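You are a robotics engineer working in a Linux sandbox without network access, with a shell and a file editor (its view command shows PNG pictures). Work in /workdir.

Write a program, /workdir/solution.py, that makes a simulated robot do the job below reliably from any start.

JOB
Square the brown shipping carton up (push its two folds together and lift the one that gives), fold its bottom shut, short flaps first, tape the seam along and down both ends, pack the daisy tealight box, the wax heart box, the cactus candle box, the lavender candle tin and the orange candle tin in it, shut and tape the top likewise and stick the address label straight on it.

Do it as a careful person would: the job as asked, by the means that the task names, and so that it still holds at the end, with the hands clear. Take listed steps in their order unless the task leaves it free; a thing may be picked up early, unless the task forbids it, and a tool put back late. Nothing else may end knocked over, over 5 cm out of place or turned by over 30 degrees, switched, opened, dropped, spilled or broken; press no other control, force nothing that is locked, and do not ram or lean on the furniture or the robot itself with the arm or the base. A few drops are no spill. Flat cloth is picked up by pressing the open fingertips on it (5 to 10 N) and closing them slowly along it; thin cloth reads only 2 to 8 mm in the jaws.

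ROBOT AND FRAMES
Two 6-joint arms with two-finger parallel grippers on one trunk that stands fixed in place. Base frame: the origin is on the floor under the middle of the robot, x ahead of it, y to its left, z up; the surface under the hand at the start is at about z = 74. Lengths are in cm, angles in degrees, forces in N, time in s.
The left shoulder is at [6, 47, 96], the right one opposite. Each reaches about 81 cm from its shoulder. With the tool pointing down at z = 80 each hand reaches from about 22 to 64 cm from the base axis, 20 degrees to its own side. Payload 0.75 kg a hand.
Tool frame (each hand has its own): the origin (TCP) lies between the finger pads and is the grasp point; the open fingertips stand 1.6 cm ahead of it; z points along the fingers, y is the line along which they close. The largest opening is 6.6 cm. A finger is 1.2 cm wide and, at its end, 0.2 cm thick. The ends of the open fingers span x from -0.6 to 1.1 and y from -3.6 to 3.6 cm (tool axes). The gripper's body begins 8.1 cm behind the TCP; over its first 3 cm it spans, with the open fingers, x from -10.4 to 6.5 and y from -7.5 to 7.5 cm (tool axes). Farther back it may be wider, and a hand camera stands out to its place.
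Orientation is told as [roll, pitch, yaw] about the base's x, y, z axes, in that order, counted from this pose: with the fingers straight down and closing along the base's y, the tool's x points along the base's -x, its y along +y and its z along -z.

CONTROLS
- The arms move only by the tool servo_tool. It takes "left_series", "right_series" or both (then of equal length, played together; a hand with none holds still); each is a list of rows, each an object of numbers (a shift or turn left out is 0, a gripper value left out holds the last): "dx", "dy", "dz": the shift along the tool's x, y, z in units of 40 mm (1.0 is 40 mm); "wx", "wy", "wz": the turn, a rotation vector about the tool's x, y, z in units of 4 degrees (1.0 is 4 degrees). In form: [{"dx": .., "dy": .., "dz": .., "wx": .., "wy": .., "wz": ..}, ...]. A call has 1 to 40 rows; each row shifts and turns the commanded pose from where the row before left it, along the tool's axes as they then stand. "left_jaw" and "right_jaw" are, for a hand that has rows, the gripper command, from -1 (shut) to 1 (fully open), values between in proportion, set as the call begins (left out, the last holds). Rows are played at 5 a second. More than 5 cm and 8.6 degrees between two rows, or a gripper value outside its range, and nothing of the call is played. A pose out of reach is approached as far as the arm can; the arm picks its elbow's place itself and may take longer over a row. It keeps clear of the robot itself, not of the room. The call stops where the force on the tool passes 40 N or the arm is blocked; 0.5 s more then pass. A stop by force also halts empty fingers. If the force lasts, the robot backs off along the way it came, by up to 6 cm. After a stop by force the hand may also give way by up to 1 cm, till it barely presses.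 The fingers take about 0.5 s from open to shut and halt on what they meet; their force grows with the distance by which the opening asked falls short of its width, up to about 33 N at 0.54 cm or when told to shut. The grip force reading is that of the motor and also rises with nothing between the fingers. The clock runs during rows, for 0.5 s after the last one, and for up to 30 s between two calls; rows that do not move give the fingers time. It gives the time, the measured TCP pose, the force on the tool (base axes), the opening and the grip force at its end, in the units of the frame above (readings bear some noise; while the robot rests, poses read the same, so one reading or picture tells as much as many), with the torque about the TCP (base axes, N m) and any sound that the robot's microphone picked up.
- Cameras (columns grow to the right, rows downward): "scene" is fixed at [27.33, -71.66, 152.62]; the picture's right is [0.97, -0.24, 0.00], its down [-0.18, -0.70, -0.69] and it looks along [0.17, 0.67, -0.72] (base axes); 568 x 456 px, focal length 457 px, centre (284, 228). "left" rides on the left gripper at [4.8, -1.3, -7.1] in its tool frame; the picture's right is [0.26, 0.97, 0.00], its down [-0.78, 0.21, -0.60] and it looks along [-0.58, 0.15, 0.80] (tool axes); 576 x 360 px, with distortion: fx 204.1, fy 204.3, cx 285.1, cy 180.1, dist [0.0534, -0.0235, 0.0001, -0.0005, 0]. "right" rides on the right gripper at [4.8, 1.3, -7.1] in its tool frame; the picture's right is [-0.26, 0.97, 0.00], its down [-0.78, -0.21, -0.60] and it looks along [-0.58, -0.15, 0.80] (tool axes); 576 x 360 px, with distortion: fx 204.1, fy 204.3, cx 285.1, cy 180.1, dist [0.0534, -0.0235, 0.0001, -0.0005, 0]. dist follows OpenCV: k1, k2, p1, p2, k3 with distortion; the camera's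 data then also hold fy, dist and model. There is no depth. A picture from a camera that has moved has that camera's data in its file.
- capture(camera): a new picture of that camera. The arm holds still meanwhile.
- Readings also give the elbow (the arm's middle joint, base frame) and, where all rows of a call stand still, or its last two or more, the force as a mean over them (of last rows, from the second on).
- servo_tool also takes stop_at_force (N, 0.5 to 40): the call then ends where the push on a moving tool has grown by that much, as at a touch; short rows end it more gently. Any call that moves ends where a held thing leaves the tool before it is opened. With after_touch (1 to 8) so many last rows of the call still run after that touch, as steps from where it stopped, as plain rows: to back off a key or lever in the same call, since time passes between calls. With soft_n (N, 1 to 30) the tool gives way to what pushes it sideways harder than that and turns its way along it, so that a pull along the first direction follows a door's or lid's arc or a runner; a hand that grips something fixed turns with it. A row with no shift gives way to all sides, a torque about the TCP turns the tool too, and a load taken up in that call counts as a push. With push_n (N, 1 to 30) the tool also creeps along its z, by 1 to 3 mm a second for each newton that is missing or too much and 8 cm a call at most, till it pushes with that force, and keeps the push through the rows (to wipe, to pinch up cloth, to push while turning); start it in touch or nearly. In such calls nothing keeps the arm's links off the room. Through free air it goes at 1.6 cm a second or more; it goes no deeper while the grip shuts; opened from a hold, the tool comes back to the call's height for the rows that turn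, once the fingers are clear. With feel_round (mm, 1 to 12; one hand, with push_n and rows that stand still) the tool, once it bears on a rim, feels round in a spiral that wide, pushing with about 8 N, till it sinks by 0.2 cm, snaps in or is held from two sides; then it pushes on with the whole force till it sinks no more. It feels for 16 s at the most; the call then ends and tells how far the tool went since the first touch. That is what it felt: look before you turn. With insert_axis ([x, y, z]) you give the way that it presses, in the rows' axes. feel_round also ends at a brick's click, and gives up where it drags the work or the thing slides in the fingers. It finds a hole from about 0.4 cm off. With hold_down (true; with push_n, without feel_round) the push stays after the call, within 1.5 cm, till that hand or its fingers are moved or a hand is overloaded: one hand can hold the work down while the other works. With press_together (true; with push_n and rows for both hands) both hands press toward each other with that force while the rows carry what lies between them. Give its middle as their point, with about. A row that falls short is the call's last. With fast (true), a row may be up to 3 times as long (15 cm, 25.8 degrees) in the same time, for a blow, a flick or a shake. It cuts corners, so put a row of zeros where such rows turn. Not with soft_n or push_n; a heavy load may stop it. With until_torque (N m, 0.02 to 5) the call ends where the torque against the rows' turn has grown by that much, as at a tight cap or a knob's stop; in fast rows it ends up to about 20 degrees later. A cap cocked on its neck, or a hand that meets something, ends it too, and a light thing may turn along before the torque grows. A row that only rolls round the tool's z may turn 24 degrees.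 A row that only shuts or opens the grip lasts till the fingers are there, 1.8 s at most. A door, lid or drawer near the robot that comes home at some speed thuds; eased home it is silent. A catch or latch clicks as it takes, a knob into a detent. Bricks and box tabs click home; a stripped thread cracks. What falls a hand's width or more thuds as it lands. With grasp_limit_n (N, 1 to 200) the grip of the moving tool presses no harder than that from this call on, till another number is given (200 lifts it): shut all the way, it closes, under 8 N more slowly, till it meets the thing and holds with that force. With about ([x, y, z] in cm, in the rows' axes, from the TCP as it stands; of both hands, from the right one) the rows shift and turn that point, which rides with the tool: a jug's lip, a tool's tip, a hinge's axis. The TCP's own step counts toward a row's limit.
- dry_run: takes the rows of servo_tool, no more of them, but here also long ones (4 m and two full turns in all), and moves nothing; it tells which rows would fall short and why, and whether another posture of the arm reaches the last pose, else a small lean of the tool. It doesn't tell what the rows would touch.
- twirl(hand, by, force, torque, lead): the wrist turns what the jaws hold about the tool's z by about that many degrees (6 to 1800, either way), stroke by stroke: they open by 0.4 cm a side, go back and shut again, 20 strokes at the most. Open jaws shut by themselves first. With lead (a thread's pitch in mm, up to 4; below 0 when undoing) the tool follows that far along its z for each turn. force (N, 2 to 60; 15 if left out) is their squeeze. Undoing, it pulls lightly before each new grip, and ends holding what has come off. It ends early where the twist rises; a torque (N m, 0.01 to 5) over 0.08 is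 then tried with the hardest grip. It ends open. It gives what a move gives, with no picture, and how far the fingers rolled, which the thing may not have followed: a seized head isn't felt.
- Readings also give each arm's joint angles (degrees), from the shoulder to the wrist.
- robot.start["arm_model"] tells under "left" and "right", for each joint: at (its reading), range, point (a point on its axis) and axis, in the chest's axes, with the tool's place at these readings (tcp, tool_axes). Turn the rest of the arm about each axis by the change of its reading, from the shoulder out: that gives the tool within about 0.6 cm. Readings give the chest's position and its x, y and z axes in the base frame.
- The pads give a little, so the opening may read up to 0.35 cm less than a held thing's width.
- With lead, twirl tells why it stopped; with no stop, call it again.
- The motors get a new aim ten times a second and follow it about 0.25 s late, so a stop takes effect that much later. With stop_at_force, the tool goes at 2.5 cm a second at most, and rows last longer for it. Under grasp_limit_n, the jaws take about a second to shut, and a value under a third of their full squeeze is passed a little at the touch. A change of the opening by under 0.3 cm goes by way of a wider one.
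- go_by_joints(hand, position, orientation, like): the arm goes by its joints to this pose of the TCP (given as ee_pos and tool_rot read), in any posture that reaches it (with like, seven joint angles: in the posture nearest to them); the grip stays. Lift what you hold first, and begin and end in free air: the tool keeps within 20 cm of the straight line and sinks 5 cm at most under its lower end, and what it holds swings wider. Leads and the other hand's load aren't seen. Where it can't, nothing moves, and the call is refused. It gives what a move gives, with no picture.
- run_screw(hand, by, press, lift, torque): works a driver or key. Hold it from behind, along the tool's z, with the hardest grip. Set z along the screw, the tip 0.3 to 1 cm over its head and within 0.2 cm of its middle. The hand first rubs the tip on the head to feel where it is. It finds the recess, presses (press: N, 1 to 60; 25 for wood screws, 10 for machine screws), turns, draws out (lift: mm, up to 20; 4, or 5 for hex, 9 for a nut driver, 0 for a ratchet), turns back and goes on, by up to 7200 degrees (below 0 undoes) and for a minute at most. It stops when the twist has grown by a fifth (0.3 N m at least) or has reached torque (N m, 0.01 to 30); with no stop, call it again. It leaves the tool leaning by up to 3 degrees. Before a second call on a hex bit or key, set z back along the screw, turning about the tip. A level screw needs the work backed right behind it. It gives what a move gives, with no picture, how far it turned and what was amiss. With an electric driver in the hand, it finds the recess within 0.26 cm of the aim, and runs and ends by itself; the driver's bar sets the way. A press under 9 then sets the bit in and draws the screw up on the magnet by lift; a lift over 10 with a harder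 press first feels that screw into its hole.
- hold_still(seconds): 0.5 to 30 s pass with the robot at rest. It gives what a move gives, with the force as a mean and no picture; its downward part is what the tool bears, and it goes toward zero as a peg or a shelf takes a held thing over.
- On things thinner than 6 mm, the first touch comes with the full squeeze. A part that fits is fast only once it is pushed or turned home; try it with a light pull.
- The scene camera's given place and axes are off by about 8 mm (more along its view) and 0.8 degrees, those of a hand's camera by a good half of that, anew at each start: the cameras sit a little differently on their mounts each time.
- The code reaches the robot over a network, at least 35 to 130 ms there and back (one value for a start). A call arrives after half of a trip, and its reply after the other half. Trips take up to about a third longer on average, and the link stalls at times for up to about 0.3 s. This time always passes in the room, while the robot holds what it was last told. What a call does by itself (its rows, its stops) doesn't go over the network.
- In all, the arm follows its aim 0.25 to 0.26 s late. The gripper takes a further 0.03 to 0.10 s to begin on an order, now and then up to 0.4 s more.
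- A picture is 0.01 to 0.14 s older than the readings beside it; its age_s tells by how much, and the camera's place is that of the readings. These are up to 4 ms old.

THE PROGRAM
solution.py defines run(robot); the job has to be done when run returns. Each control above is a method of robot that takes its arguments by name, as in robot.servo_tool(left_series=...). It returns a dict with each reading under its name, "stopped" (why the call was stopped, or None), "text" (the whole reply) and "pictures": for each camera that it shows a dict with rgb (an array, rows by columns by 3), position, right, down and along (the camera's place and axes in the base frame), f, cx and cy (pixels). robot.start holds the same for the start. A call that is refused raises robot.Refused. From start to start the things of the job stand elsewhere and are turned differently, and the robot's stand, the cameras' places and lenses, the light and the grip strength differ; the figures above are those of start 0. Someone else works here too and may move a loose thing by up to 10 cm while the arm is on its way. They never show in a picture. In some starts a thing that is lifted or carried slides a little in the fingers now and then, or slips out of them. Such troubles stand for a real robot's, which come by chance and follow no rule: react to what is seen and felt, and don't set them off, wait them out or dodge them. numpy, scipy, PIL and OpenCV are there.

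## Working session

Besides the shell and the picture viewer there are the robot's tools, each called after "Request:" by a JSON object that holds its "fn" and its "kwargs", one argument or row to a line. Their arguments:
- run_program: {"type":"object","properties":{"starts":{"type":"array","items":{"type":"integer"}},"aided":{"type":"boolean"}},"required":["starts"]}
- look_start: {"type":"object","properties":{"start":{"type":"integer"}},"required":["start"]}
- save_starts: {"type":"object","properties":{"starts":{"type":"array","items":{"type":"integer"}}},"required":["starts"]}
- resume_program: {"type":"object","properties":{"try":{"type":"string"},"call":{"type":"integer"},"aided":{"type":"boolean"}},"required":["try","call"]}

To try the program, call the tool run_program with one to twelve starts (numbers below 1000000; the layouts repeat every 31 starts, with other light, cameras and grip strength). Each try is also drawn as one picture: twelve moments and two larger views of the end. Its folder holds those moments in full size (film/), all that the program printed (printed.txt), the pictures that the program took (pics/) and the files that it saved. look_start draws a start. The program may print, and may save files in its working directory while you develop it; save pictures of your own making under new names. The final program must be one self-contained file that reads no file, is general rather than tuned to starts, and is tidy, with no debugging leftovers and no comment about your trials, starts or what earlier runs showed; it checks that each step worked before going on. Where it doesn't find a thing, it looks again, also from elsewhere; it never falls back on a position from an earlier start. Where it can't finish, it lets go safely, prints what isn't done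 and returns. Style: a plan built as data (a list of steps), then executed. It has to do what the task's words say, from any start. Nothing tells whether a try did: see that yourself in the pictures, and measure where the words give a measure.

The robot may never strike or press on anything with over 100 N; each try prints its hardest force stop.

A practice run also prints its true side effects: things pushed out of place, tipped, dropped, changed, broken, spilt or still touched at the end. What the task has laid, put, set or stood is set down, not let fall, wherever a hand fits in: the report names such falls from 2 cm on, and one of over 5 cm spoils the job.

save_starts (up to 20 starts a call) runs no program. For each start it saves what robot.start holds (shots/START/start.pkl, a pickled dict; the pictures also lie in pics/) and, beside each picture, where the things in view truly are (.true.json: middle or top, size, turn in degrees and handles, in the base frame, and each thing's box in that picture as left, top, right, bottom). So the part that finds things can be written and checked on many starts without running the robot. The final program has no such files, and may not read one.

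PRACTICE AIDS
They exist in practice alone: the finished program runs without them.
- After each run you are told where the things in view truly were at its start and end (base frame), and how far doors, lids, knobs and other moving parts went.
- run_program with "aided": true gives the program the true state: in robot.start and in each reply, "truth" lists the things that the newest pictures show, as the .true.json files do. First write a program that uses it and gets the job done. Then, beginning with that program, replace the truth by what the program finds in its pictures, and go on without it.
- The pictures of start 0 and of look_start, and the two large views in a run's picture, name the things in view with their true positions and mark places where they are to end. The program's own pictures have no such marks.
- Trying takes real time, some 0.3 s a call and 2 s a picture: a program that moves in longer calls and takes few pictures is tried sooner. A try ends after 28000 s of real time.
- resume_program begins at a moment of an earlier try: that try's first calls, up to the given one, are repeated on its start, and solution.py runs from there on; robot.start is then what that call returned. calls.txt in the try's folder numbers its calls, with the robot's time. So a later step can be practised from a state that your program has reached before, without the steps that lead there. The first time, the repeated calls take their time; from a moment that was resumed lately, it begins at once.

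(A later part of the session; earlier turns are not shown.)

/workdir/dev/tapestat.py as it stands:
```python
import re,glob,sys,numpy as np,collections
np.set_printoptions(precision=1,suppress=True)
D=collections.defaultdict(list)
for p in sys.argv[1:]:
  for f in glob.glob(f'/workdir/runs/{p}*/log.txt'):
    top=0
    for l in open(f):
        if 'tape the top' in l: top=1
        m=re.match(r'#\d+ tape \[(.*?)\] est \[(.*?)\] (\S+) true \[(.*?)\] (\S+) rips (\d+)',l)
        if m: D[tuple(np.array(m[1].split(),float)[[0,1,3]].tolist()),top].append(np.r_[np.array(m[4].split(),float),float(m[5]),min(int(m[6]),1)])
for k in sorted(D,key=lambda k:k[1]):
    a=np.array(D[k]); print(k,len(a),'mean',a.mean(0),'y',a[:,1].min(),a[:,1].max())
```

Request:
{"fn": "run_program", "kwargs": {
  "starts": [38,41,45,46,48,49,50,51],
  "aided": true
}}

```text
start 38: the program ran to its end; ended at 1341 s after 667 calls; force stops 0; side effects: none; picture: runs/080_start38/film.png
truly, at the start (base frame, cm): brown shipping carton middle [45.7, -11.8, 74.2], turned -80.0 degrees; daisy tealight box middle [44.6, 24.4, 75.2], turned 152.0 degrees; brown shipping carton inside top [41.3, -12.7, 82.8], turned -80.0 degrees; wax heart box middle [60.4, 26.6, 75.3], turned 18.0 degrees; cactus candle box middle [34.3, 10.5, 76.0], turned 175.0 degrees; lavender candle tin middle [46.0, 8.7, 75.9], turned -10.0 degrees; orange candle tin middle [32.1, 21.5, 75.9], turned -123.0 degrees; address label middle [59.7, 12.9, 81.5], turned -77.0 degrees; brown shipping carton left bottom flap middle [36.2, -10.0, 74.9], turned to 0.0 degrees (shut 90.0, open 0.0); brown shipping carton front bottom flap middle [36.5, -13.5, 74.2], turned to 0.0 degrees (shut 90.0, open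 0.0); brown shipping carton left wall middle [45.1, -8.4, 74.9], turned to 2.0 degrees (shut 90.0, open 0.0); brown shipping carton left top flap middle [53.9, -6.8, 74.9], turned to 0.0 degrees (shut 90.0, open 0.0); brown shipping carton front top flap middle [54.9, -10.2, 74.2], turned to 0.0 degrees (shut 90.0, open 0.0); brown shipping carton back bottom flap middle [39.6, -30.3, 75.2], turned to 0.0 degrees (shut 90.0, open 0.0); brown shipping carton back wall middle [48.8, -28.6, 75.2], turned to 178.0 degrees (shut 90.0, open 0.0); brown shipping carton right bottom flap middle [40.6, -33.6, 74.5], turned to -0.0 degrees (shut 90.0, open 0.0)
truly, at the end (base frame, cm): brown shipping carton middle [47.1, -10.6, 79.2], turned -49.0 degrees; address label middle [36.7, -18.5, 84.5], turned -139.0 degrees; brown shipping carton back top flap middle [37.3, -19.2, 84.3], turned to 90.0 degrees (shut 90.0, open 0.0); brown shipping carton right top flap middle [45.7, -22.3, 83.9], turned to 89.8 degrees (shut 90.0, open 0.0); brown shipping carton back wall middle [34.0, -22.1, 79.2], turned to 90.4 degrees (shut 90.0, open 0.0); brown shipping carton front top flap middle [43.8, -13.4, 84.3], turned to 89.8 degrees (shut 90.0, open 0.0); brown shipping carton left top flap middle [35.4, -10.4, 83.9], turned to 89.8 degrees (shut 90.0, open 0.0); brown shipping carton right wall middle [48.6, -25.5, 79.2], turned to 89.6 degrees (shut 90.0, open 0.0); brown shipping carton left wall middle [32.5, -7.2, 79.2], turned to 89.6 degrees (shut 90.0, open 0.0); red tape gun middle [46.3, -49.2, 76.9], turned 18.0 degrees
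truly, parts that move: brown shipping carton left bottom flap turns from 90 (shut) to 0 (open) degrees: 0 at the start, 0 to 155.2 on the way, 89.7 at the end; brown shipping carton front bottom flap turns from 90 (shut) to 0 (open) degrees: 0 at the start, 0 to 90.4 on the way, 89.5 at the end; brown shipping carton left wall turns from 90 (shut) to 0 (open) degrees: 2 at the start, 2 to 135 on the way, 89.6 at the end; brown shipping carton left top flap turns from 90 (shut) to 0 (open) degrees: 0 at the start, 0 to 141.5 on the way, 89.8 at the end; brown shipping carton front top flap turns from 90 (shut) to 0 (open) degrees: 0 at the start, -82.7 to 90.3 on the way, 89.8 at the end; brown shipping carton back bottom flap turns from 90 (shut) to 0 (open) degrees: 0 at the start, 0 to 90.3 on the way, 89.8 at the end; brown shipping carton back wall turns from 90 (shut) to 0 (open) degrees: 178 at the start, 45 to 178 on the way, 90.4 at the end; brown shipping carton right bottom flap turns from 90 (shut) to 0 (open) degrees: -0 at the start, -0 to 150.5 on the way, 89.7 at the end

start 41: the program ran to its end; ended at 1224 s after 599 calls; force stops 0; side effects: none; picture: runs/080_start41/film.png
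truly, at the start (base frame, cm): brown shipping carton middle [49.8, -3.5, 74.2], turned -90.0 degrees; daisy tealight box middle [45.3, 27.0, 75.2], turned -87.0 degrees; brown shipping carton inside top [45.3, -3.5, 82.8], turned -90.0 degrees; wax heart box middle [37.3, 30.6, 75.3], turned -7.0 degrees; cactus candle box middle [32.7, 14.9, 76.0], turned -177.0 degrees; lavender candle tin middle [47.9, 13.5, 75.9], turned 88.0 degrees; orange candle tin middle [59.6, 30.8, 75.9], turned 119.0 degrees; address label middle [60.8, 18.0, 81.5], turned -90.0 degrees; label feeder middle [63.4, 18.0, 77.7], turned -90.0 degrees; brown shipping carton left bottom flap middle [40.8, 0.0, 74.9], turned to 0.0 degrees (shut 90.0, open 0.0); brown shipping carton front bottom flap middle [40.4, -3.5, 74.2], turned to 0.0 degrees (shut 90.0, open 0.0); brown shipping carton back bottom flap middle [40.4, -20.5, 75.2], turned to 0.0 degrees (shut 90.0, open 0.0); brown shipping carton left wall middle [49.8, 0.0, 74.9], turned to 2.0 degrees (shut 90.0, open 0.0); brown shipping carton right bottom flap middle [40.8, -24.0, 74.5], turned to -0.0 degrees (shut 90.0, open 0.0); brown shipping carton back wall middle [49.8, -20.5, 75.2], turned to 178.0 degrees (shut 90.0, open 0.0); brown shipping carton right wall middle [49.8, -24.0, 74.5], turned to 2.0 degrees (shut 90.0, open 0.0)
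truly, at the end (base frame, cm): brown shipping carton middle [49.1, -18.5, 79.2], turned -77.0 degrees; daisy tealight box middle [41.8, -10.8, 75.9], turned -169.0 degrees; brown shipping carton inside top [40.7, -20.5, 74.8], turned -77.0 degrees; wax heart box middle [45.6, -28.4, 76.0], turned -161.0 degrees; cactus candle box middle [45.9, -21.0, 76.6], turned -166.0 degrees; lavender candle tin middle [35.4, -23.6, 76.4], turned -154.0 degrees; orange candle tin middle [59.6, 30.8, 75.9], turned 119.0 degrees; address label middle [60.8, 18.0, 81.5], turned -90.0 degrees; label feeder middle [63.4, 18.0, 77.7], turned -90.0 degrees; brown shipping carton back top flap middle [29.1, -23.9, 87.0], turned to -50.7 degrees (shut 90.0, open 0.0); brown shipping carton left top flap middle [38.0, -9.0, 88.2], turned to 0.0 degrees (shut 90.0, open 0.0); brown shipping carton right top flap middle [43.5, -32.7, 88.2], turned to -0.0 degrees (shut 90.0, open 0.0); brown shipping carton back wall middle [32.4, -23.1, 79.2], turned to 92.2 degrees (shut 90.0, open 0.0); brown shipping carton front top flap middle [52.2, -17.8, 87.3], turned to -46.9 degrees (shut 90.0, open 0.0); brown shipping carton left wall middle [38.0, -9.0, 79.2], turned to 87.8 degrees (shut 90.0, open 0.0); brown shipping carton right wall middle [43.5, -32.7, 79.2], turned to 87.8 degrees (shut 90.0, open 0.0)
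truly, parts that move: brown shipping carton left bottom flap turns from 90 (shut) to 0 (open) degrees: 0 at the start, 0 to 150.1 on the way, 89.8 at the end; brown shipping carton front bottom flap turns from 90 (shut) to 0 (open) degrees: 0 at the start, 0 to 90.4 on the way, 90.1 at the end; brown shipping carton back bottom flap turns from 90 (shut) to 0 (open) degrees: 0 at the start, 0 to 90.4 on the way, 90 at the end; brown shipping carton left wall turns from 90 (shut) to 0 (open) degrees: 2 at the start, 2 to 135 on the way, 87.8 at the end; brown shipping carton right bottom flap turns from 90 (shut) to 0 (open) degrees: -0 at the start, -0 to 155.9 on the way, 89.8 at the end; brown shipping carton back wall turns from 90 (shut) to 0 (open) degrees: 178 at the start, 45 to 178 on the way, 92.2 at the end; brown shipping carton right wall turns from 90 (shut) to 0 (open) degrees: 2 at the start, 2 to 135 on the way, 87.8 at the end; brown shipping carton left top flap turns from 90 (shut) to 0 (open) degrees: 0 at the start, 0 to 0 on the way, 0 at the end

start 45: the program ran to its end; ended at 1382 s after 698 calls; force stops 0; side effects: none; picture: runs/080_start45/film.png
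truly, at the start (base frame, cm): daisy tealight box middle [45.5, 15.8, 75.2], turned -99.0 degrees; brown shipping carton inside top [45.3, -13.5, 82.8], turned -90.0 degrees; wax heart box middle [35.3, 12.9, 75.3], turned -177.0 degrees; cactus candle box middle [36.2, 2.5, 76.0], turned 97.0 degrees; lavender candle tin middle [46.1, 6.7, 75.9], turned 81.0 degrees; orange candle tin middle [55.8, 20.7, 75.9], turned 57.0 degrees; address label middle [60.8, 8.0, 81.5], turned -90.0 degrees; brown shipping carton left bottom flap middle [40.8, -10.0, 74.9], turned to 0.0 degrees (shut 90.0, open 0.0); brown shipping carton front bottom flap middle [40.4, -13.5, 74.2], turned to 0.0 degrees (shut 90.0, open 0.0); brown shipping carton left wall middle [49.8, -10.0, 74.9], turned to 2.0 degrees (shut 90.0, open 0.0); brown shipping carton back bottom flap middle [40.4, -30.5, 75.2], turned to 0.0 degrees (shut 90.0, open 0.0); brown shipping carton right bottom flap middle [40.8, -34.0, 74.5], turned to -0.0 degrees (shut 90.0, open 0.0); brown shipping carton back wall middle [49.8, -30.5, 75.2], turned to 178.0 degrees (shut 90.0, open 0.0); brown shipping carton left top flap middle [58.8, -10.0, 74.9], turned to 0.0 degrees (shut 90.0, open 0.0); brown shipping carton front top flap middle [59.2, -13.5, 74.2], turned to 0.0 degrees (shut 90.0, open 0.0); brown shipping carton right wall middle [49.8, -34.0, 74.5], turned to 2.0 degrees (shut 90.0, open 0.0)
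truly, at the end (base frame, cm): brown shipping carton middle [47.0, -11.2, 79.2], turned -49.0 degrees; address label middle [36.7, -19.2, 84.5], turned -139.0 degrees; brown shipping carton back top flap middle [37.3, -19.9, 84.3], turned to 90.0 degrees (shut 90.0, open 0.0); brown shipping carton right top flap middle [45.7, -22.9, 83.9], turned to 89.7 degrees (shut 90.0, open 0.0); brown shipping carton back wall middle [34.0, -22.7, 79.2], turned to 90.3 degrees (shut 90.0, open 0.0); brown shipping carton left top flap middle [35.3, -11.0, 83.9], turned to 89.7 degrees (shut 90.0, open 0.0); brown shipping carton front top flap middle [43.8, -14.0, 84.3], turned to 89.7 degrees (shut 90.0, open 0.0); brown shipping carton right wall middle [48.5, -26.1, 79.2], turned to 89.7 degrees (shut 90.0, open 0.0); brown shipping carton left wall middle [32.5, -7.8, 79.2], turned to 89.7 degrees (shut 90.0, open 0.0)
truly, parts that move: brown shipping carton left bottom flap turns from 90 (shut) to 0 (open) degrees: 0 at the start, 0 to 156.7 on the way, 89.7 at the end; brown shipping carton front bottom flap turns from 90 (shut) to 0 (open) degrees: 0 at the start, 0 to 90.4 on the way, 89.9 at the end; brown shipping carton left wall turns from 90 (shut) to 0 (open) degrees: 2 at the start, 2 to 135 on the way, 89.7 at the end; brown shipping carton back bottom flap turns from 90 (shut) to 0 (open) degrees: 0 at the start, 0 to 90.4 on the way, 89.9 at the end; brown shipping carton right bottom flap turns from 90 (shut) to 0 (open) degrees: -0 at the start, -0 to 155.1 on the way, 89.7 at the end; brown shipping carton back wall turns from 90 (shut) to 0 (open) degrees: 178 at the start, 45 to 178 on the way, 90.3 at the end; brown shipping carton left top flap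 turns from 90 (shut) to 0 (open) degrees: 0 at the start, -0.1 to 141.6 on the way, 89.7 at the end; brown shipping carton front top flap turns from 90 (shut) to 0 (open) degrees: 0 at the start, -81.2 to 90.3 on the way, 89.7 at the end

start 46: the program ran to its end; ended at 1625 s after 809 calls; force stops 0; side effects: none; picture: runs/080_start46/film.png
truly, at the start (base frame, cm): brown shipping carton middle [44.8, -8.5, 74.2], turned -90.0 degrees; daisy tealight box middle [40.3, 22.0, 75.2], turned -87.0 degrees; brown shipping carton inside top [40.3, -8.5, 82.8], turned -90.0 degrees; wax heart box middle [60.1, 25.5, 75.3], turned 102.0 degrees; cactus candle box middle [29.1, 11.9, 76.0], turned 106.0 degrees; lavender candle tin middle [46.3, 12.2, 75.9], turned 54.0 degrees; orange candle tin middle [48.9, 26.7, 75.9], turned 84.0 degrees; address label middle [55.8, 13.0, 81.5], turned -90.0 degrees; brown shipping carton left bottom flap middle [35.8, -5.0, 74.9], turned to 0.0 degrees (shut 90.0, open 0.0); brown shipping carton front bottom flap middle [35.4, -8.5, 74.2], turned to 0.0 degrees (shut 90.0, open 0.0); brown shipping carton left wall middle [44.8, -5.0, 74.9], turned to 2.0 degrees (shut 90.0, open 0.0); brown shipping carton back bottom flap middle [35.4, -25.5, 75.2], turned to 0.0 degrees (shut 90.0, open 0.0); brown shipping carton back wall middle [44.8, -25.5, 75.2], turned to 178.0 degrees (shut 90.0, open 0.0); brown shipping carton left top flap middle [53.8, -5.0, 74.9], turned to 0.0 degrees (shut 90.0, open 0.0); brown shipping carton front top flap middle [54.2, -8.5, 74.2], turned to 0.0 degrees (shut 90.0, open 0.0); brown shipping carton back top flap middle [54.2, -25.5, 75.2], turned to 0.0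 degrees (shut 90.0, open 0.0)
truly, at the end (base frame, cm): brown shipping carton middle [46.7, -12.0, 79.2], turned -50.0 degrees; address label middle [36.3, -19.3, 84.5], turned -141.0 degrees; red tape gun middle [46.0, -51.0, 76.9], turned 10.0 degrees; brown shipping carton right top flap middle [45.1, -23.6, 83.9], turned to 89.7 degrees (shut 90.0, open 0.0); brown shipping carton back top flap middle [36.7, -20.3, 84.3], turned to 89.8 degrees (shut 90.0, open 0.0); brown shipping carton right wall middle [47.8, -26.9, 79.2], turned to 89.9 degrees (shut 90.0, open 0.0); brown shipping carton back wall middle [33.4, -23.1, 79.2], turned to 90.1 degrees (shut 90.0, open 0.0); brown shipping carton front top flap middle [43.4, -14.7, 84.3], turned to 89.7 degrees (shut 90.0, open 0.0); brown shipping carton left top flap middle [35.0, -11.5, 83.9], turned to 89.7 degrees (shut 90.0, open 0.0)
truly, parts that move: brown shipping carton left bottom flap turns from 90 (shut) to 0 (open) degrees: 0 at the start, 0 to 150.3 on the way, 89.7 at the end; brown shipping carton front bottom flap turns from 90 (shut) to 0 (open) degrees: 0 at the start, -1.5 to 90.4 on the way, 89.5 at the end; brown shipping carton left wall turns from 90 (shut) to 0 (open) degrees: 2 at the start, 2 to 135 on the way, 89.9 at the end; brown shipping carton back bottom flap turns from 90 (shut) to 0 (open) degrees: 0 at the start, -1.4 to 90.4 on the way, 89.7 at the end; brown shipping carton back wall turns from 90 (shut) to 0 (open) degrees: 178 at the start, 45 to 178 on the way, 90.1 at the end; brown shipping carton left top flap turns from 90 (shut) to 0 (open) degrees: 0 at the start, 0 to 141.3 on the way, 89.7 at the end; brown shipping carton front top flap turns from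 90 (shut) to 0 (open) degrees: 0 at the start, -89.4 to 90.3 on the way, 89.7 at the end; brown shipping carton back top flap turns from 90 (shut) to 0 (open) degrees: 0 at the start, -88.9 to 90.3 on the way, 89.8 at the end

start 48: the program ran to its end; ended at 1370 s after 682 calls; force stops 0; side effects: none; picture: runs/080_start48/film.png
truly, at the start (base frame, cm): daisy tealight box middle [43.5, 16.8, 75.2], turned -81.0 degrees; brown shipping carton inside top [45.5, -16.2, 82.8], turned -97.0 degrees; wax heart box middle [33.4, 17.0, 75.3], turned 102.0 degrees; cactus candle box middle [39.7, 3.8, 76.0], turned -49.0 degrees; lavender candle tin middle [49.4, 2.4, 75.9], turned -31.0 degrees; orange candle tin middle [59.5, 19.1, 75.9], turned 134.0 degrees; address label middle [59.9, 7.6, 81.5], turned -90.0 degrees; brown shipping carton left bottom flap middle [41.5, -12.2, 74.9], turned to 0.0 degrees (shut 90.0, open 0.0); brown shipping carton front bottom flap middle [40.7, -15.6, 74.2], turned to 0.0 degrees (shut 90.0, open 0.0); brown shipping carton left wall middle [50.4, -13.3, 74.9], turned to 2.0 degrees (shut 90.0, open 0.0); brown shipping carton back bottom flap middle [38.7, -32.5, 75.2], turned to 0.0 degrees (shut 90.0, open 0.0); brown shipping carton right bottom flap middle [38.7, -36.1, 74.5], turned to -0.0 degrees (shut 90.0, open 0.0); brown shipping carton back wall middle [48.0, -33.6, 75.2], turned to 178.0 degrees (shut 90.0, open 0.0); brown shipping carton left top flap middle [59.3, -14.3, 74.9], turned to 0.0 degrees (shut 90.0, open 0.0); brown shipping carton front top flap middle [59.3, -17.8, 74.2], turned to 0.0 degrees (shut 90.0, open 0.0); brown shipping carton right wall middle [47.6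, -37.1, 74.5], turned to 2.0 degrees (shut 90.0, open 0.0)
truly, at the end (base frame, cm): brown shipping carton middle [46.5, -12.0, 79.2], turned -50.0 degrees; address label middle [36.2, -19.4, 84.5], turned -140.0 degrees; brown shipping carton back top flap middle [36.6, -20.3, 84.3], turned to 90.1 degrees (shut 90.0, open 0.0); brown shipping carton left top flap middle [34.8, -11.5, 84.0], turned to 89.8 degrees (shut 90.0, open 0.0); brown shipping carton back wall middle [33.2, -23.1, 79.3], turned to 90.2 degrees (shut 90.0, open 0.0); brown shipping carton right top flap middle [45.0, -23.6, 84.0], turned to 89.8 degrees (shut 90.0, open 0.0); brown shipping carton front top flap middle [43.2, -14.7, 84.3], turned to 89.8 degrees (shut 90.0, open 0.0); brown shipping carton left wall middle [32.0, -8.2, 79.3], turned to 89.8 degrees (shut 90.0, open 0.0); brown shipping carton right wall middle [47.7, -26.9, 79.3], turned to 89.8 degrees (shut 90.0, open 0.0)
truly, parts that move: brown shipping carton left bottom flap turns from 90 (shut) to 0 (open) degrees: 0 at the start, 0 to 150.1 on the way, 89.7 at the end; brown shipping carton front bottom flap turns from 90 (shut) to 0 (open) degrees: 0 at the start, 0 to 90.4 on the way, 89.2 at the end; brown shipping carton left wall turns from 90 (shut) to 0 (open) degrees: 2 at the start, 2 to 135 on the way, 89.8 at the end; brown shipping carton back bottom flap turns from 90 (shut) to 0 (open) degrees: 0 at the start, 0 to 90.4 on the way, 89.5 at the end; brown shipping carton right bottom flap turns from 90 (shut) to 0 (open) degrees: -0 at the start, -0 to 153 on the way, 89.7 at the end; brown shipping carton back wall turns from 90 (shut) to 0 (open) degrees: 178 at the start, 45 to 178 on the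 way, 90.2 at the end; brown shipping carton left top flap turns from 90 (shut) to 0 (open) degrees: 0 at the start, 0 to 141.7 on the way, 89.8 at the end; brown shipping carton front top flap turns from 90 (shut) to 0 (open) degrees: 0 at the start, -86.7 to 90.3 on the way, 89.8 at the end

start 49: the program ran to its end; ended at 1423 s after 700 calls; force stops 0; side effects: none; picture: runs/080_start49/film.png
truly, at the start (base frame, cm): brown shipping carton middle [39.7, -12.4, 74.2], turned -82.0 degrees; daisy tealight box middle [39.8, 20.1, 75.2], turned -25.0 degrees; brown shipping carton inside top [35.3, -13.1, 82.8], turned -82.0 degrees; wax heart box middle [28.7, 15.2, 75.3], turned -85.0 degrees; cactus candle box middle [30.0, 6.1, 76.0], turned -100.0 degrees; lavender candle tin middle [43.8, 6.1, 75.9], turned 92.0 degrees; orange candle tin middle [54.1, 25.0, 75.9], turned -9.0 degrees; address label middle [53.0, 10.6, 81.5], turned -80.0 degrees; brown shipping carton left bottom flap middle [30.3, -10.3, 74.9], turned to 0.0 degrees (shut 90.0, open 0.0); brown shipping carton front bottom flap middle [30.5, -13.8, 74.2], turned to 0.0 degrees (shut 90.0, open 0.0); brown shipping carton left wall middle [39.2, -9.0, 74.9], turned to 2.0 degrees (shut 90.0, open 0.0); brown shipping carton left top flap middle [48.1, -7.6, 74.9], turned to 0.0 degrees (shut 90.0, open 0.0); brown shipping carton back bottom flap middle [33.0, -30.6, 75.2], turned to 0.0 degrees (shut 90.0, open 0.0); brown shipping carton front top flap middle [49.0, -11.1, 74.2], turned to 0.0 degrees (shut 90.0, open 0.0); brown shipping carton back wall middle [42.2, -29.2, 75.2], turned to 178.0 degrees (shut 90.0, open 0.0); brown shipping carton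 right bottom flap middle [33.9, -34.0, 74.5], turned to -0.0 degrees (shut 90.0, open 0.0)
truly, at the end (base frame, cm): brown shipping carton middle [46.4, -11.6, 79.2], turned -50.0 degrees; address label middle [36.0, -19.3, 84.5], turned -141.0 degrees; brown shipping carton back top flap middle [36.3, -19.9, 84.3], turned to 90.0 degrees (shut 90.0, open 0.0); brown shipping carton right top flap middle [44.7, -23.2, 83.9], turned to 89.9 degrees (shut 90.0, open 0.0); brown shipping carton back wall middle [33.0, -22.7, 79.2], turned to 90.2 degrees (shut 90.0, open 0.0); brown shipping carton left top flap middle [34.7, -11.1, 83.9], turned to 89.9 degrees (shut 90.0, open 0.0); brown shipping carton front top flap middle [43.1, -14.4, 84.3], turned to 90.2 degrees (shut 90.0, open 0.0); brown shipping carton right wall middle [47.5, -26.6, 79.2], turned to 89.8 degrees (shut 90.0, open 0.0); brown shipping carton left wall middle [31.9, -7.8, 79.2], turned to 89.8 degrees (shut 90.0, open 0.0)
truly, parts that move: brown shipping carton left bottom flap turns from 90 (shut) to 0 (open) degrees: 0 at the start, 0 to 149.9 on the way, 89.7 at the end; brown shipping carton front bottom flap turns from 90 (shut) to 0 (open) degrees: 0 at the start, 0 to 90.4 on the way, 90 at the end; brown shipping carton left wall turns from 90 (shut) to 0 (open) degrees: 2 at the start, 2 to 135 on the way, 89.8 at the end; brown shipping carton left top flap turns from 90 (shut) to 0 (open) degrees: 0 at the start, 0 to 141.3 on the way, 89.9 at the end; brown shipping carton back bottom flap turns from 90 (shut) to 0 (open) degrees: 0 at the start, 0 to 90.4 on the way, 90 at the end; brown shipping carton front top flap turns from 90 (shut) to 0 (open) degrees: 0 at the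 start, -84.6 to 90.3 on the way, 90.2 at the end; brown shipping carton back wall turns from 90 (shut) to 0 (open) degrees: 178 at the start, 45 to 178 on the way, 90.2 at the end; brown shipping carton right bottom flap turns from 90 (shut) to 0 (open) degrees: -0 at the start, -0 to 151.3 on the way, 89.7 at the end

start 50: the program ran to its end; ended at 1337 s after 658 calls; force stops 0; side effects: none; picture: runs/080_start50/film.png
truly, at the start (base frame, cm): brown shipping carton middle [44.5, -8.2, 74.2], turned -85.0 degrees; daisy tealight box middle [43.9, 28.3, 75.2], turned -94.0 degrees; brown shipping carton inside top [40.1, -8.6, 82.8], turned -85.0 degrees; wax heart box middle [34.9, 22.8, 75.3], turned -31.0 degrees; cactus candle box middle [38.5, 12.0, 76.0], turned 35.0 degrees; lavender candle tin middle [50.1, 14.0, 75.9], turned 69.0 degrees; orange candle tin middle [52.2, 28.8, 75.9], turned -87.0 degrees; address label middle [61.6, 16.9, 81.5], turned -94.0 degrees; brown shipping carton left bottom flap middle [35.3, -5.4, 74.9], turned to 0.0 degrees (shut 90.0, open 0.0); brown shipping carton front bottom flap middle [35.1, -9.0, 74.2], turned to 0.0 degrees (shut 90.0, open 0.0); brown shipping carton left wall middle [44.2, -4.7, 74.9], turned to 2.0 degrees (shut 90.0, open 0.0); brown shipping carton left top flap middle [53.2, -4.0, 74.9], turned to 0.0 degrees (shut 90.0, open 0.0); brown shipping carton back bottom flap middle [36.5, -25.9, 75.2], turned to 0.0 degrees (shut 90.0, open 0.0); brown shipping carton front top flap middle [53.9, -7.5, 74.2], turned to 0.0 degrees (shut 90.0, open 0.0); brown shipping carton back wall middle [45.9, -25.2, 75.2], turned to 178.0 degrees (shut 90.0, open 0.0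); brown shipping carton right bottom flap middle [37.2, -29.4, 74.5], turned to -0.0 degrees (shut 90.0, open 0.0)
truly, at the end (base frame, cm): brown shipping carton middle [47.4, -11.7, 79.2], turned -51.0 degrees; address label middle [36.7, -19.1, 84.5], turned -141.0 degrees; brown shipping carton back top flap middle [37.3, -20.0, 84.3], turned to 90.1 degrees (shut 90.0, open 0.0); brown shipping carton right top flap middle [45.6, -23.3, 83.9], turned to 89.8 degrees (shut 90.0, open 0.0); brown shipping carton back wall middle [34.0, -22.7, 79.2], turned to 90.3 degrees (shut 90.0, open 0.0); brown shipping carton left top flap middle [35.7, -11.1, 83.9], turned to 89.8 degrees (shut 90.0, open 0.0); brown shipping carton front top flap middle [44.0, -14.4, 84.3], turned to 89.8 degrees (shut 90.0, open 0.0); brown shipping carton right wall middle [48.4, -26.6, 79.2], turned to 89.7 degrees (shut 90.0, open 0.0); brown shipping carton left wall middle [33.0, -7.8, 79.2], turned to 89.7 degrees (shut 90.0, open 0.0)
truly, parts that move: brown shipping carton left bottom flap turns from 90 (shut) to 0 (open) degrees: 0 at the start, 0 to 151 on the way, 89.7 at the end; brown shipping carton front bottom flap turns from 90 (shut) to 0 (open) degrees: 0 at the start, -1.5 to 90.3 on the way, 90 at the end; brown shipping carton left wall turns from 90 (shut) to 0 (open) degrees: 2 at the start, 2 to 135 on the way, 89.7 at the end; brown shipping carton left top flap turns from 90 (shut) to 0 (open) degrees: 0 at the start, 0 to 141.4 on the way, 89.8 at the end; brown shipping carton back bottom flap turns from 90 (shut) to 0 (open) degrees: 0 at the start, -1.5 to 90.3 on the way, 90 at the end; brown shipping carton front top flap turns from 90 (shut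) to 0 (open) degrees: 0 at the start, -83.8 to 90.3 on the way, 89.8 at the end; brown shipping carton back wall turns from 90 (shut) to 0 (open) degrees: 178 at the start, 45 to 178 on the way, 90.3 at the end; brown shipping carton right bottom flap turns from 90 (shut) to 0 (open) degrees: -0 at the start, -0 to 151.3 on the way, 89.7 at the end

start 51: the program ran to its end; ended at 1037 s after 528 calls; force stops 0; side effects: order cactus on the floor; picture: runs/080_start51/film.png
truly, at the start (base frame, cm): brown shipping carton middle [37.3, -20.1, 74.2], turned -65.0 degrees; daisy tealight box middle [39.7, 14.1, 75.2], turned -81.0 degrees; brown shipping carton inside top [33.2, -22.0, 82.8], turned -65.0 degrees; wax heart box middle [29.7, 13.4, 75.3], turned 89.0 degrees; cactus candle box middle [31.8, 1.3, 76.0], turned 94.0 degrees; lavender candle tin middle [45.3, 2.0, 75.9], turned 132.0 degrees; orange candle tin middle [48.6, 14.5, 75.9], turned -14.0 degrees; address label middle [60.1, 4.8, 81.5], turned -126.0 degrees; brown shipping carton left wall middle [35.8, -16.9, 74.9], turned to 2.0 degrees (shut 90.0, open 0.0); brown shipping carton left top flap middle [43.9, -13.2, 74.9], turned to 0.0 degrees (shut 90.0, open 0.0); brown shipping carton left bottom flap middle [27.6, -20.7, 74.9], turned to 0.0 degrees (shut 90.0, open 0.0); brown shipping carton front top flap middle [45.8, -16.2, 74.2], turned to 0.0 degrees (shut 90.0, open 0.0); brown shipping carton front bottom flap middle [28.7, -24.1, 74.2], turned to 0.0 degrees (shut 90.0, open 0.0); brown shipping carton back wall middle [44.4, -35.5, 75.2], turned to 178.0 degrees (shut 90.0, open 0.0); brown shipping carton back top flap middle [52.9, -31.6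, 75.2], turned to 0.0 degrees (shut 90.0, open 0.0); brown shipping carton back bottom flap middle [35.9, -39.5, 75.2], turned to 0.0 degrees (shut 90.0, open 0.0)
truly, at the end (base frame, cm): brown shipping carton middle [46.9, -18.9, 79.2], turned -79.0 degrees; daisy tealight box middle [40.4, -11.3, 76.0], turned -175.0 degrees; brown shipping carton inside top [38.3, -20.6, 74.9], turned -79.0 degrees; wax heart box middle [44.2, -28.5, 76.1], turned 24.0 degrees; lavender candle tin middle [55.3, 20.2, 75.9], turned 147.0 degrees; orange candle tin middle [48.6, 14.5, 75.9], turned -14.0 degrees; address label middle [60.1, 4.8, 81.5], turned -126.0 degrees; brown shipping carton front top flap middle [50.2, -18.3, 87.1], turned to -49.6 degrees (shut 90.0, open 0.0); brown shipping carton left top flap middle [36.1, -8.8, 88.3], turned to 0.0 degrees (shut 90.0, open 0.0); brown shipping carton left wall middle [36.0, -8.9, 79.3], turned to 88.4 degrees (shut 90.0, open 0.0); brown shipping carton front bottom flap middle [42.6, -19.8, 74.2], turned to 89.4 degrees (shut 90.0, open 0.0); brown shipping carton right top flap middle [40.9, -32.7, 88.3], turned to -0.0 degrees (shut 90.0, open 0.0); brown shipping carton left bottom flap middle [36.9, -13.1, 74.6], turned to 89.7 degrees (shut 90.0, open 0.0); brown shipping carton back top flap middle [26.8, -23.3, 87.3], turned to -50.0 degrees (shut 90.0, open 0.0); brown shipping carton back wall middle [29.9, -22.7, 79.4], turned to 91.6 degrees (shut 90.0, open 0.0); brown shipping carton back bottom flap middle [34.1, -21.9, 74.3], turned to 89.3 degrees (shut 90.0, open 0.0)
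truly, parts that move: brown shipping carton left wall turns from 90 (shut) to 0 (open) degrees: 2 at the start, 2 to 135 on the way, 88.4 at the end; brown shipping carton left top flap turns from 90 (shut) to 0 (open) degrees: 0 at the start, 0 to 0 on the way, 0 at the end; brown shipping carton left bottom flap turns from 90 (shut) to 0 (open) degrees: 0 at the start, 0 to 150.6 on the way, 89.7 at the end; brown shipping carton front top flap turns from 90 (shut) to 0 (open) degrees: 0 at the start, -88 to 3.6 on the way, -49.6 at the end; brown shipping carton front bottom flap turns from 90 (shut) to 0 (open) degrees: 0 at the start, 0 to 90.3 on the way, 89.4 at the end; brown shipping carton back wall turns from 90 (shut) to 0 (open) degrees: 178 at the start, 45 to 178 on the way, 91.6 at the end; brown shipping carton back top flap turns from 90 (shut) to 0 (open) degrees: 0 at the start, -89.1 to 1.6 on the way, -50 at the end; brown shipping carton back bottom flap turns from 90 (shut) to 0 (open) degrees: 0 at the start, 0 to 90.4 on the way, 89.3 at the end
```

```bash
cd /workdir; dev/tr | cut -c1-220; grep -h "way up" runs/080*/log.txt | sort | uniq -c; grep -h splayed runs/080*/log.txt | cut -c1-100; python3 dev/tapestat.py 079 080
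```

```text
#### runs/080_start38
  [566 t=1133.6 step 21:]  TEXT 605 ['heard: snap, rip, snap, rip']
FINISHED
wall 1674 cpu 88
#### runs/080_start41
  [156 t=350.9 step 8:] #189 !!TROUBLE the blade does not cut the tape tape_seam/finish/cut d=[0.5 -0.1 0] dyaw=0 tilt 90 lW 88 B:91,94,90,85 T:?,?,?,-2
  [544 t=1118.1 step 17:] #549 !!TROUBLE the orange candle tin has been moved pack/hand_over/shift_good/pick_up/hover_over d=[0.3 -0.5 -0] dyaw=0 tilt 90 lW 88 B:?,?,?,? T:0,0,-47,-51
  [544 t=1118.1 step 17:] #567 !!TROUBLE the orange candle tin has been moved pack/hand_over/shift_good/pick_up/hover_over d=[0.4 -0.4 -0] dyaw=0 tilt 90 lW 88 rW 88 B:?,?,?,? T:0,0,-47,-51
  [544 t=1118.1 step 17:] #585 !!TROUBLE the orange candle tin has been moved pack/hand_over/shift_good/pick_up/hover_over d=[0.3 -0.4 -0] dyaw=0 tilt 90 lW 88 rW 88 B:?,?,?,? T:0,0,-47,-51
FAILED pack the orange candle tin
wall 1369 cpu 87
#### runs/080_start45
  [249 t=529.8 step 12:] #255 !!TROUBLE the carton has been moved open_wide/approach/confirm_carton d=[-0 0.4 -0] dyaw=6 tilt 89 lW 88 rW 88 B:91,90,90,89 T:0,0,1,0
FINISHED
wall 1658 cpu 93
#### runs/080_start46
  [130 t=301.1 step 8:] #161 !!TROUBLE the blade does not cut the tape tape_seam/finish/cut d=[0.1 0.3 0] dyaw=0 tilt 90 lW 88 rW 88 B:91,?,90,85 T:0,?,?,-3
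  [206 t=448.7 step 8:] #236 !!TROUBLE the tape gun has not followed the carton tape_seam/run/roll d=[1.1 0.6 0] dyaw=-3 tilt 90 lW 88 rW 88 B:91,93,68,67 T:0,?,?,-0
FINISHED
wall 1970 cpu 103
#### runs/080_start48
  [581 t=1164.5 step 21:]  TEXT 615 ['heard: rip, snap, rip']
FINISHED
wall 1715 cpu 93
#### runs/080_start49
  [115 t=273.2 step 8:] #141 !!TROUBLE the tape gun has not followed the carton tape_seam/run/roll d=[1.4 1.4 0] dyaw=-3 tilt 90 lW 88 rW 88 B:90,?,56,50 T:0,?,?,?
FINISHED
wall 1824 cpu 93
#### runs/080_start50
  [402 t=829.4 step 16:] #425 !!TROUBLE the lavender candle tin has been moved pack/pick_up/confirm d=[-0.2 -0.4 -0] dyaw=-1 tilt 90 lW 88 B:90,?,90,90 T:0,?,-47,-50
  [562 t=1135.1 step 21:]  TEXT 596 ['heard: rip, snap, rip']
FINISHED
wall 1649 cpu 83
#### runs/080_start51
  [43 t=109.4 step 2:] #63 !!TROUBLE the cactus candle box has been moved make_room/shift_good/pick_up/confirm d=[-0 0.6 0] dyaw=0 tilt 0 lW 2 B:0,?,0,0 T:0,?,0,?
  [43 t=109.4 step 2:]  TEXT 91 ['heard: thud']
  [414 t=861.1 step 15:] #419 !!TROUBLE the cactus candle box has been moved pack/hand_over/shift_good/pick_up/hover_over d=[-0.1 0.7 -0] dyaw=0 tilt 89 lW 88 rW 88 B:?,?,?,? T:0,0,-50,-50
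  [414 t=861.1 step 15:] #452 !!TROUBLE the cactus candle box is not to be seen take_stock/survey_table/find d=[-0.2 0.7 -0] dyaw=0 tilt 89 lW 88 B:90,?,89,89 T:0,0,-50,-50
  [414 t=861.1 step 15:] #457 !!TROUBLE the cactus candle box has been moved pack/hand_over/shift_good/pick_up/hover_over d=[-0.2 0.7 -0] dyaw=0 tilt 89 lW 88 rW 88 B:?,?,?,? T:0,0,-50,-50
  [414 t=861.1 step 15:] #490 !!TROUBLE the cactus candle box is not to be seen take_stock/survey_table/find d=[-0.2 0.7 -0] dyaw=0 tilt 89 lW 88 B:90,?,89,89 T:0,0,-50,-50
  [414 t=861.1 step 15:] #495 !!TROUBLE the cactus candle box has been moved pack/hand_over/shift_good/pick_up/hover_over d=[-0.2 0.7 -0] dyaw=0 tilt 89 lW 88 rW 88 B:?,?,?,? T:0,0,-50,-50
  [414 t=861.1 step 15:] #528 !!TROUBLE the cactus candle box is not to be seen take_stock/survey_table/find d=[-0.2 0.7 -0] dyaw=0 tilt 89 lW 88 B:90,?,89,89 T:0,0,-50,-50
FAILED pack the cactus candle box
wall 1125 cpu 80
     10    way up [np.float64(1.0), np.float64(0.0), np.float64(0.0), np.float64(0.0)]
      1    way up [np.float64(1.0), np.float64(0.0), np.float64(0.0), np.float64(0.25)]
      4    way up [np.float64(1.0), np.float64(0.25), np.float64(0.0), np.float64(0.0)]
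      1    way up [np.float64(1.0), np.float64(0.25), np.float64(0.0), np.float64(0.25)]
      1    way up [np.float64(1.0), np.float64(0.5), np.float64(0.0), np.float64(0.0)]
#263 splayed d=[ 0.   0.3 -0. ] dyaw=-2 tilt 89 lW 88 B:90,?,89,89 T:0,-0,-83,-91 lag [-0.6 -0.8  0.
#336 splayed d=[ 0.3  0.3 -0. ] dyaw=-2 tilt 90 lW 88 B:90,?,90,90 T:0,?,-84,-90 lag [-0.3 -0.7  0.7
#282 splayed d=[-0.4  0.5 -0. ] dyaw=-3 tilt 89 lW 88 B:90,?,90,89 T:-0,0,-81,-92 lag [-0.4 -0.8  0.
#401 splayed d=[-0.1  0.9  0.2] dyaw=-1 tilt 91 lW 89 B:90,?,90,90 T:0,0,-89,-89 lag [-0.3 -0.4  0.3
#272 splayed d=[-1.   1.4  0.3] dyaw=-4 tilt 91 lW 89 B:90,?,89,89 T:0,?,-87,-87 lag [-0.5 -0.5  0.6
#302 splayed d=[-0.   0.8 -0. ] dyaw=-1 tilt 90 lW 89 B:90,?,90,90 T:-0,?,-85,-92 lag [-0.6 -0.8  0.
#236 splayed d=[-0.5  0.3 -0. ] dyaw=-4 tilt 90 lW 88 B:90,?,90,90 T:0,?,-84,-90 lag [-0.3 -0.7  0.8
#281 splayed d=[0.2 1.3 0.2] dyaw=-0 tilt 91 lW 88 B:90,?,89,89 T:0,-0,-88,-89 lag [-0.3 -0.4  0.4] 
((-12.4, 0.7, -58.0), 0) 20 mean [-13.6  -0.1   1.1 -56.9   1. ] y -1.1 1.5
((-11.6, 5.2, -22.0), 0) 20 mean [-11.4  -0.4   6.2 -22.1   0.9] y -1.4 2.0
((-8.6, 5.2, -15.0), 0) 20 mean [ -9.5  -0.    6.  -13.6   0.9] y -1.2 2.0
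((-5.3, 5.2, -15.0), 0) 18 mean [ -6.2   0.1   6.3 -13.5   0.9] y -0.8 2.4
((-2.0, 5.2, -15.0), 0) 16 mean [ -2.   -0.1   6.5 -15.6   1. ] y -1.0 1.1
((1.2, 5.2, -15.0), 0) 16 mean [  1.2  -0.1   6.5 -15.6   1. ] y -1.1 1.2
((4.4, 5.2, -15.0), 0) 16 mean [  4.4  -0.    6.5 -15.7   1. ] y -1.0 1.1
((7.6, 5.2, -15.0), 0) 16 mean [  7.6  -0.    6.5 -15.6   1. ] y -1.2 1.3
((10.6, 5.2, -15.0), 0) 16 mean [ 10.6   0.    6.5 -15.7   1. ] y -1.1 1.2
((12.6, 2.6, 66.0), 0) 16 mean [13.7 -0.6  2.7 64.3  0.2] y -1.2 0.4
((12.4, 2.6, 66.0), 0) 17 mean [13.3 -0.4  2.1 63.7  0.9] y -0.9 0.6
((12.4, 1.1, 65.0), 0) 16 mean [13.4 -0.1  0.3 61.2  0.6] y -1.0 1.8
((12.4, 1.1, 50.0), 0) 16 mean [13.5 -0.   0.6 45.9  0.1] y -0.9 2.1
((12.4, 1.1, 42.0), 0) 15 mean [13.6 -0.1  0.7 38.2  0. ] y -0.9 1.8
((12.4, 1.1, 38.0), 0) 3 mean [14.  -0.4  0.6 31.7  0. ] y -0.7 0.2
((12.4, 1.1, 34.0), 0) 2 mean [14.2 -0.5  0.7 28.   0. ] y -0.7 -0.3
((-5.3, 5.2, -40.0), 0) 3 mean [-12.8   2.8   2.1 -19.    0. ] y 1.5 5.1
((-5.3, 5.2, -48.0), 0) 2 mean [-11.    5.9   2.8 -32.    0. ] y 2.4 9.3
((12.4, 1.1, 30.0), 0) 1 mean [14.  -0.8  1.1 25.   0. ] y -0.8 -0.8
((-8.6, 5.2, -40.0), 0) 4 mean [-13.5   0.4   1.6 -24.8   0. ] y -0.7 1.5
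((-8.6, 5.2, -48.0), 0) 4 mean [-13.4   0.8   0.9 -31.2   0.2] y -0.6 1.9
((-8.6, 5.2, -52.0), 0) 4 mean [-13.5   1.1   0.5 -34.5   0. ] y -0.1 2.2
((-8.6, 5.2, -56.0), 0) 4 mean [-13.5   1.3  -0.  -37.5   0. ] y 0.2 2.0
((-8.6, 5.2, -60.0), 0) 4 mean [-13.5   1.6  -0.5 -40.2   0. ] y 0.5 2.1
((-5.3, 5.2, -52.0), 0) 1 mean [-12.7   3.   -1.4 -26.    0. ] y 3.0 3.0
((-5.3, 5.2, -56.0), 0) 1 mean [-12.6   3.6  -1.8 -29.    0. ] y 3.6 3.6
((-5.3, 5.2, -60.0), 0) 1 mean [-12.6   4.6  -2.5 -31.    0. ] y 4.6 4.6
((-12.4, 0.7, -58.0), 1) 10 mean [-13.7   0.    1.3 -57.1   1. ] y -1.0 1.3
((-11.6, 5.2, -22.0), 1) 10 mean [-10.9  -0.2   6.5 -23.5   1. ] y -1.0 0.8
((-8.6, 5.2, -15.0), 1) 10 mean [ -8.7   0.    6.5 -15.4   1. ] y -0.8 1.1
((-5.3, 5.2, -15.0), 1) 10 mean [ -5.4   0.1   6.5 -15.3   1. ] y -0.8 1.2
((-2.0, 5.2, -15.0), 1) 10 mean [ -2.1   0.1   6.5 -15.4   1. ] y -0.7 1.3
((1.2, 5.2, -15.0), 1) 10 mean [  1.2   0.2   6.5 -15.6   1. ] y -0.7 1.3
((4.4, 5.2, -15.0), 1) 10 mean [  4.3   0.2   6.5 -15.5   1. ] y -0.6 1.4
((7.6, 5.2, -15.0), 1) 10 mean [  7.5   0.1   6.5 -15.6   1. ] y -0.6 1.2
((10.6, 5.2, -15.0), 1) 10 mean [ 10.5   0.2   6.5 -15.7   1. ] y -0.6 1.3
((12.6, 2.6, 66.0), 1) 10 mean [13.5 -0.4  2.5 64.3  0.1] y -1.9 1.2
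((12.4, 2.6, 66.0), 1) 10 mean [13.5  0.5  1.7 62.   1. ] y -1.5 3.7
((12.4, 1.1, 65.0), 1) 10 mean [13.6  0.8 -0.2 59.5  0.6] y -1.4 4.1
((12.4, 1.1, 50.0), 1) 7 mean [13.8  1.6  0.3 44.   0.3] y -0.9 4.4
((12.4, 1.1, 42.0), 1) 5 mean [14.3  2.5  0.6 35.6  0. ] y 0.2 4.5
((12.4, 1.1, 38.0), 1) 3 mean [14.4  2.3  0.7 31.   0. ] y 0.1 4.6
((12.4, 1.1, 34.0), 1) 2 mean [14.4  1.2  0.6 27.   0. ] y 0.3 2.2
```

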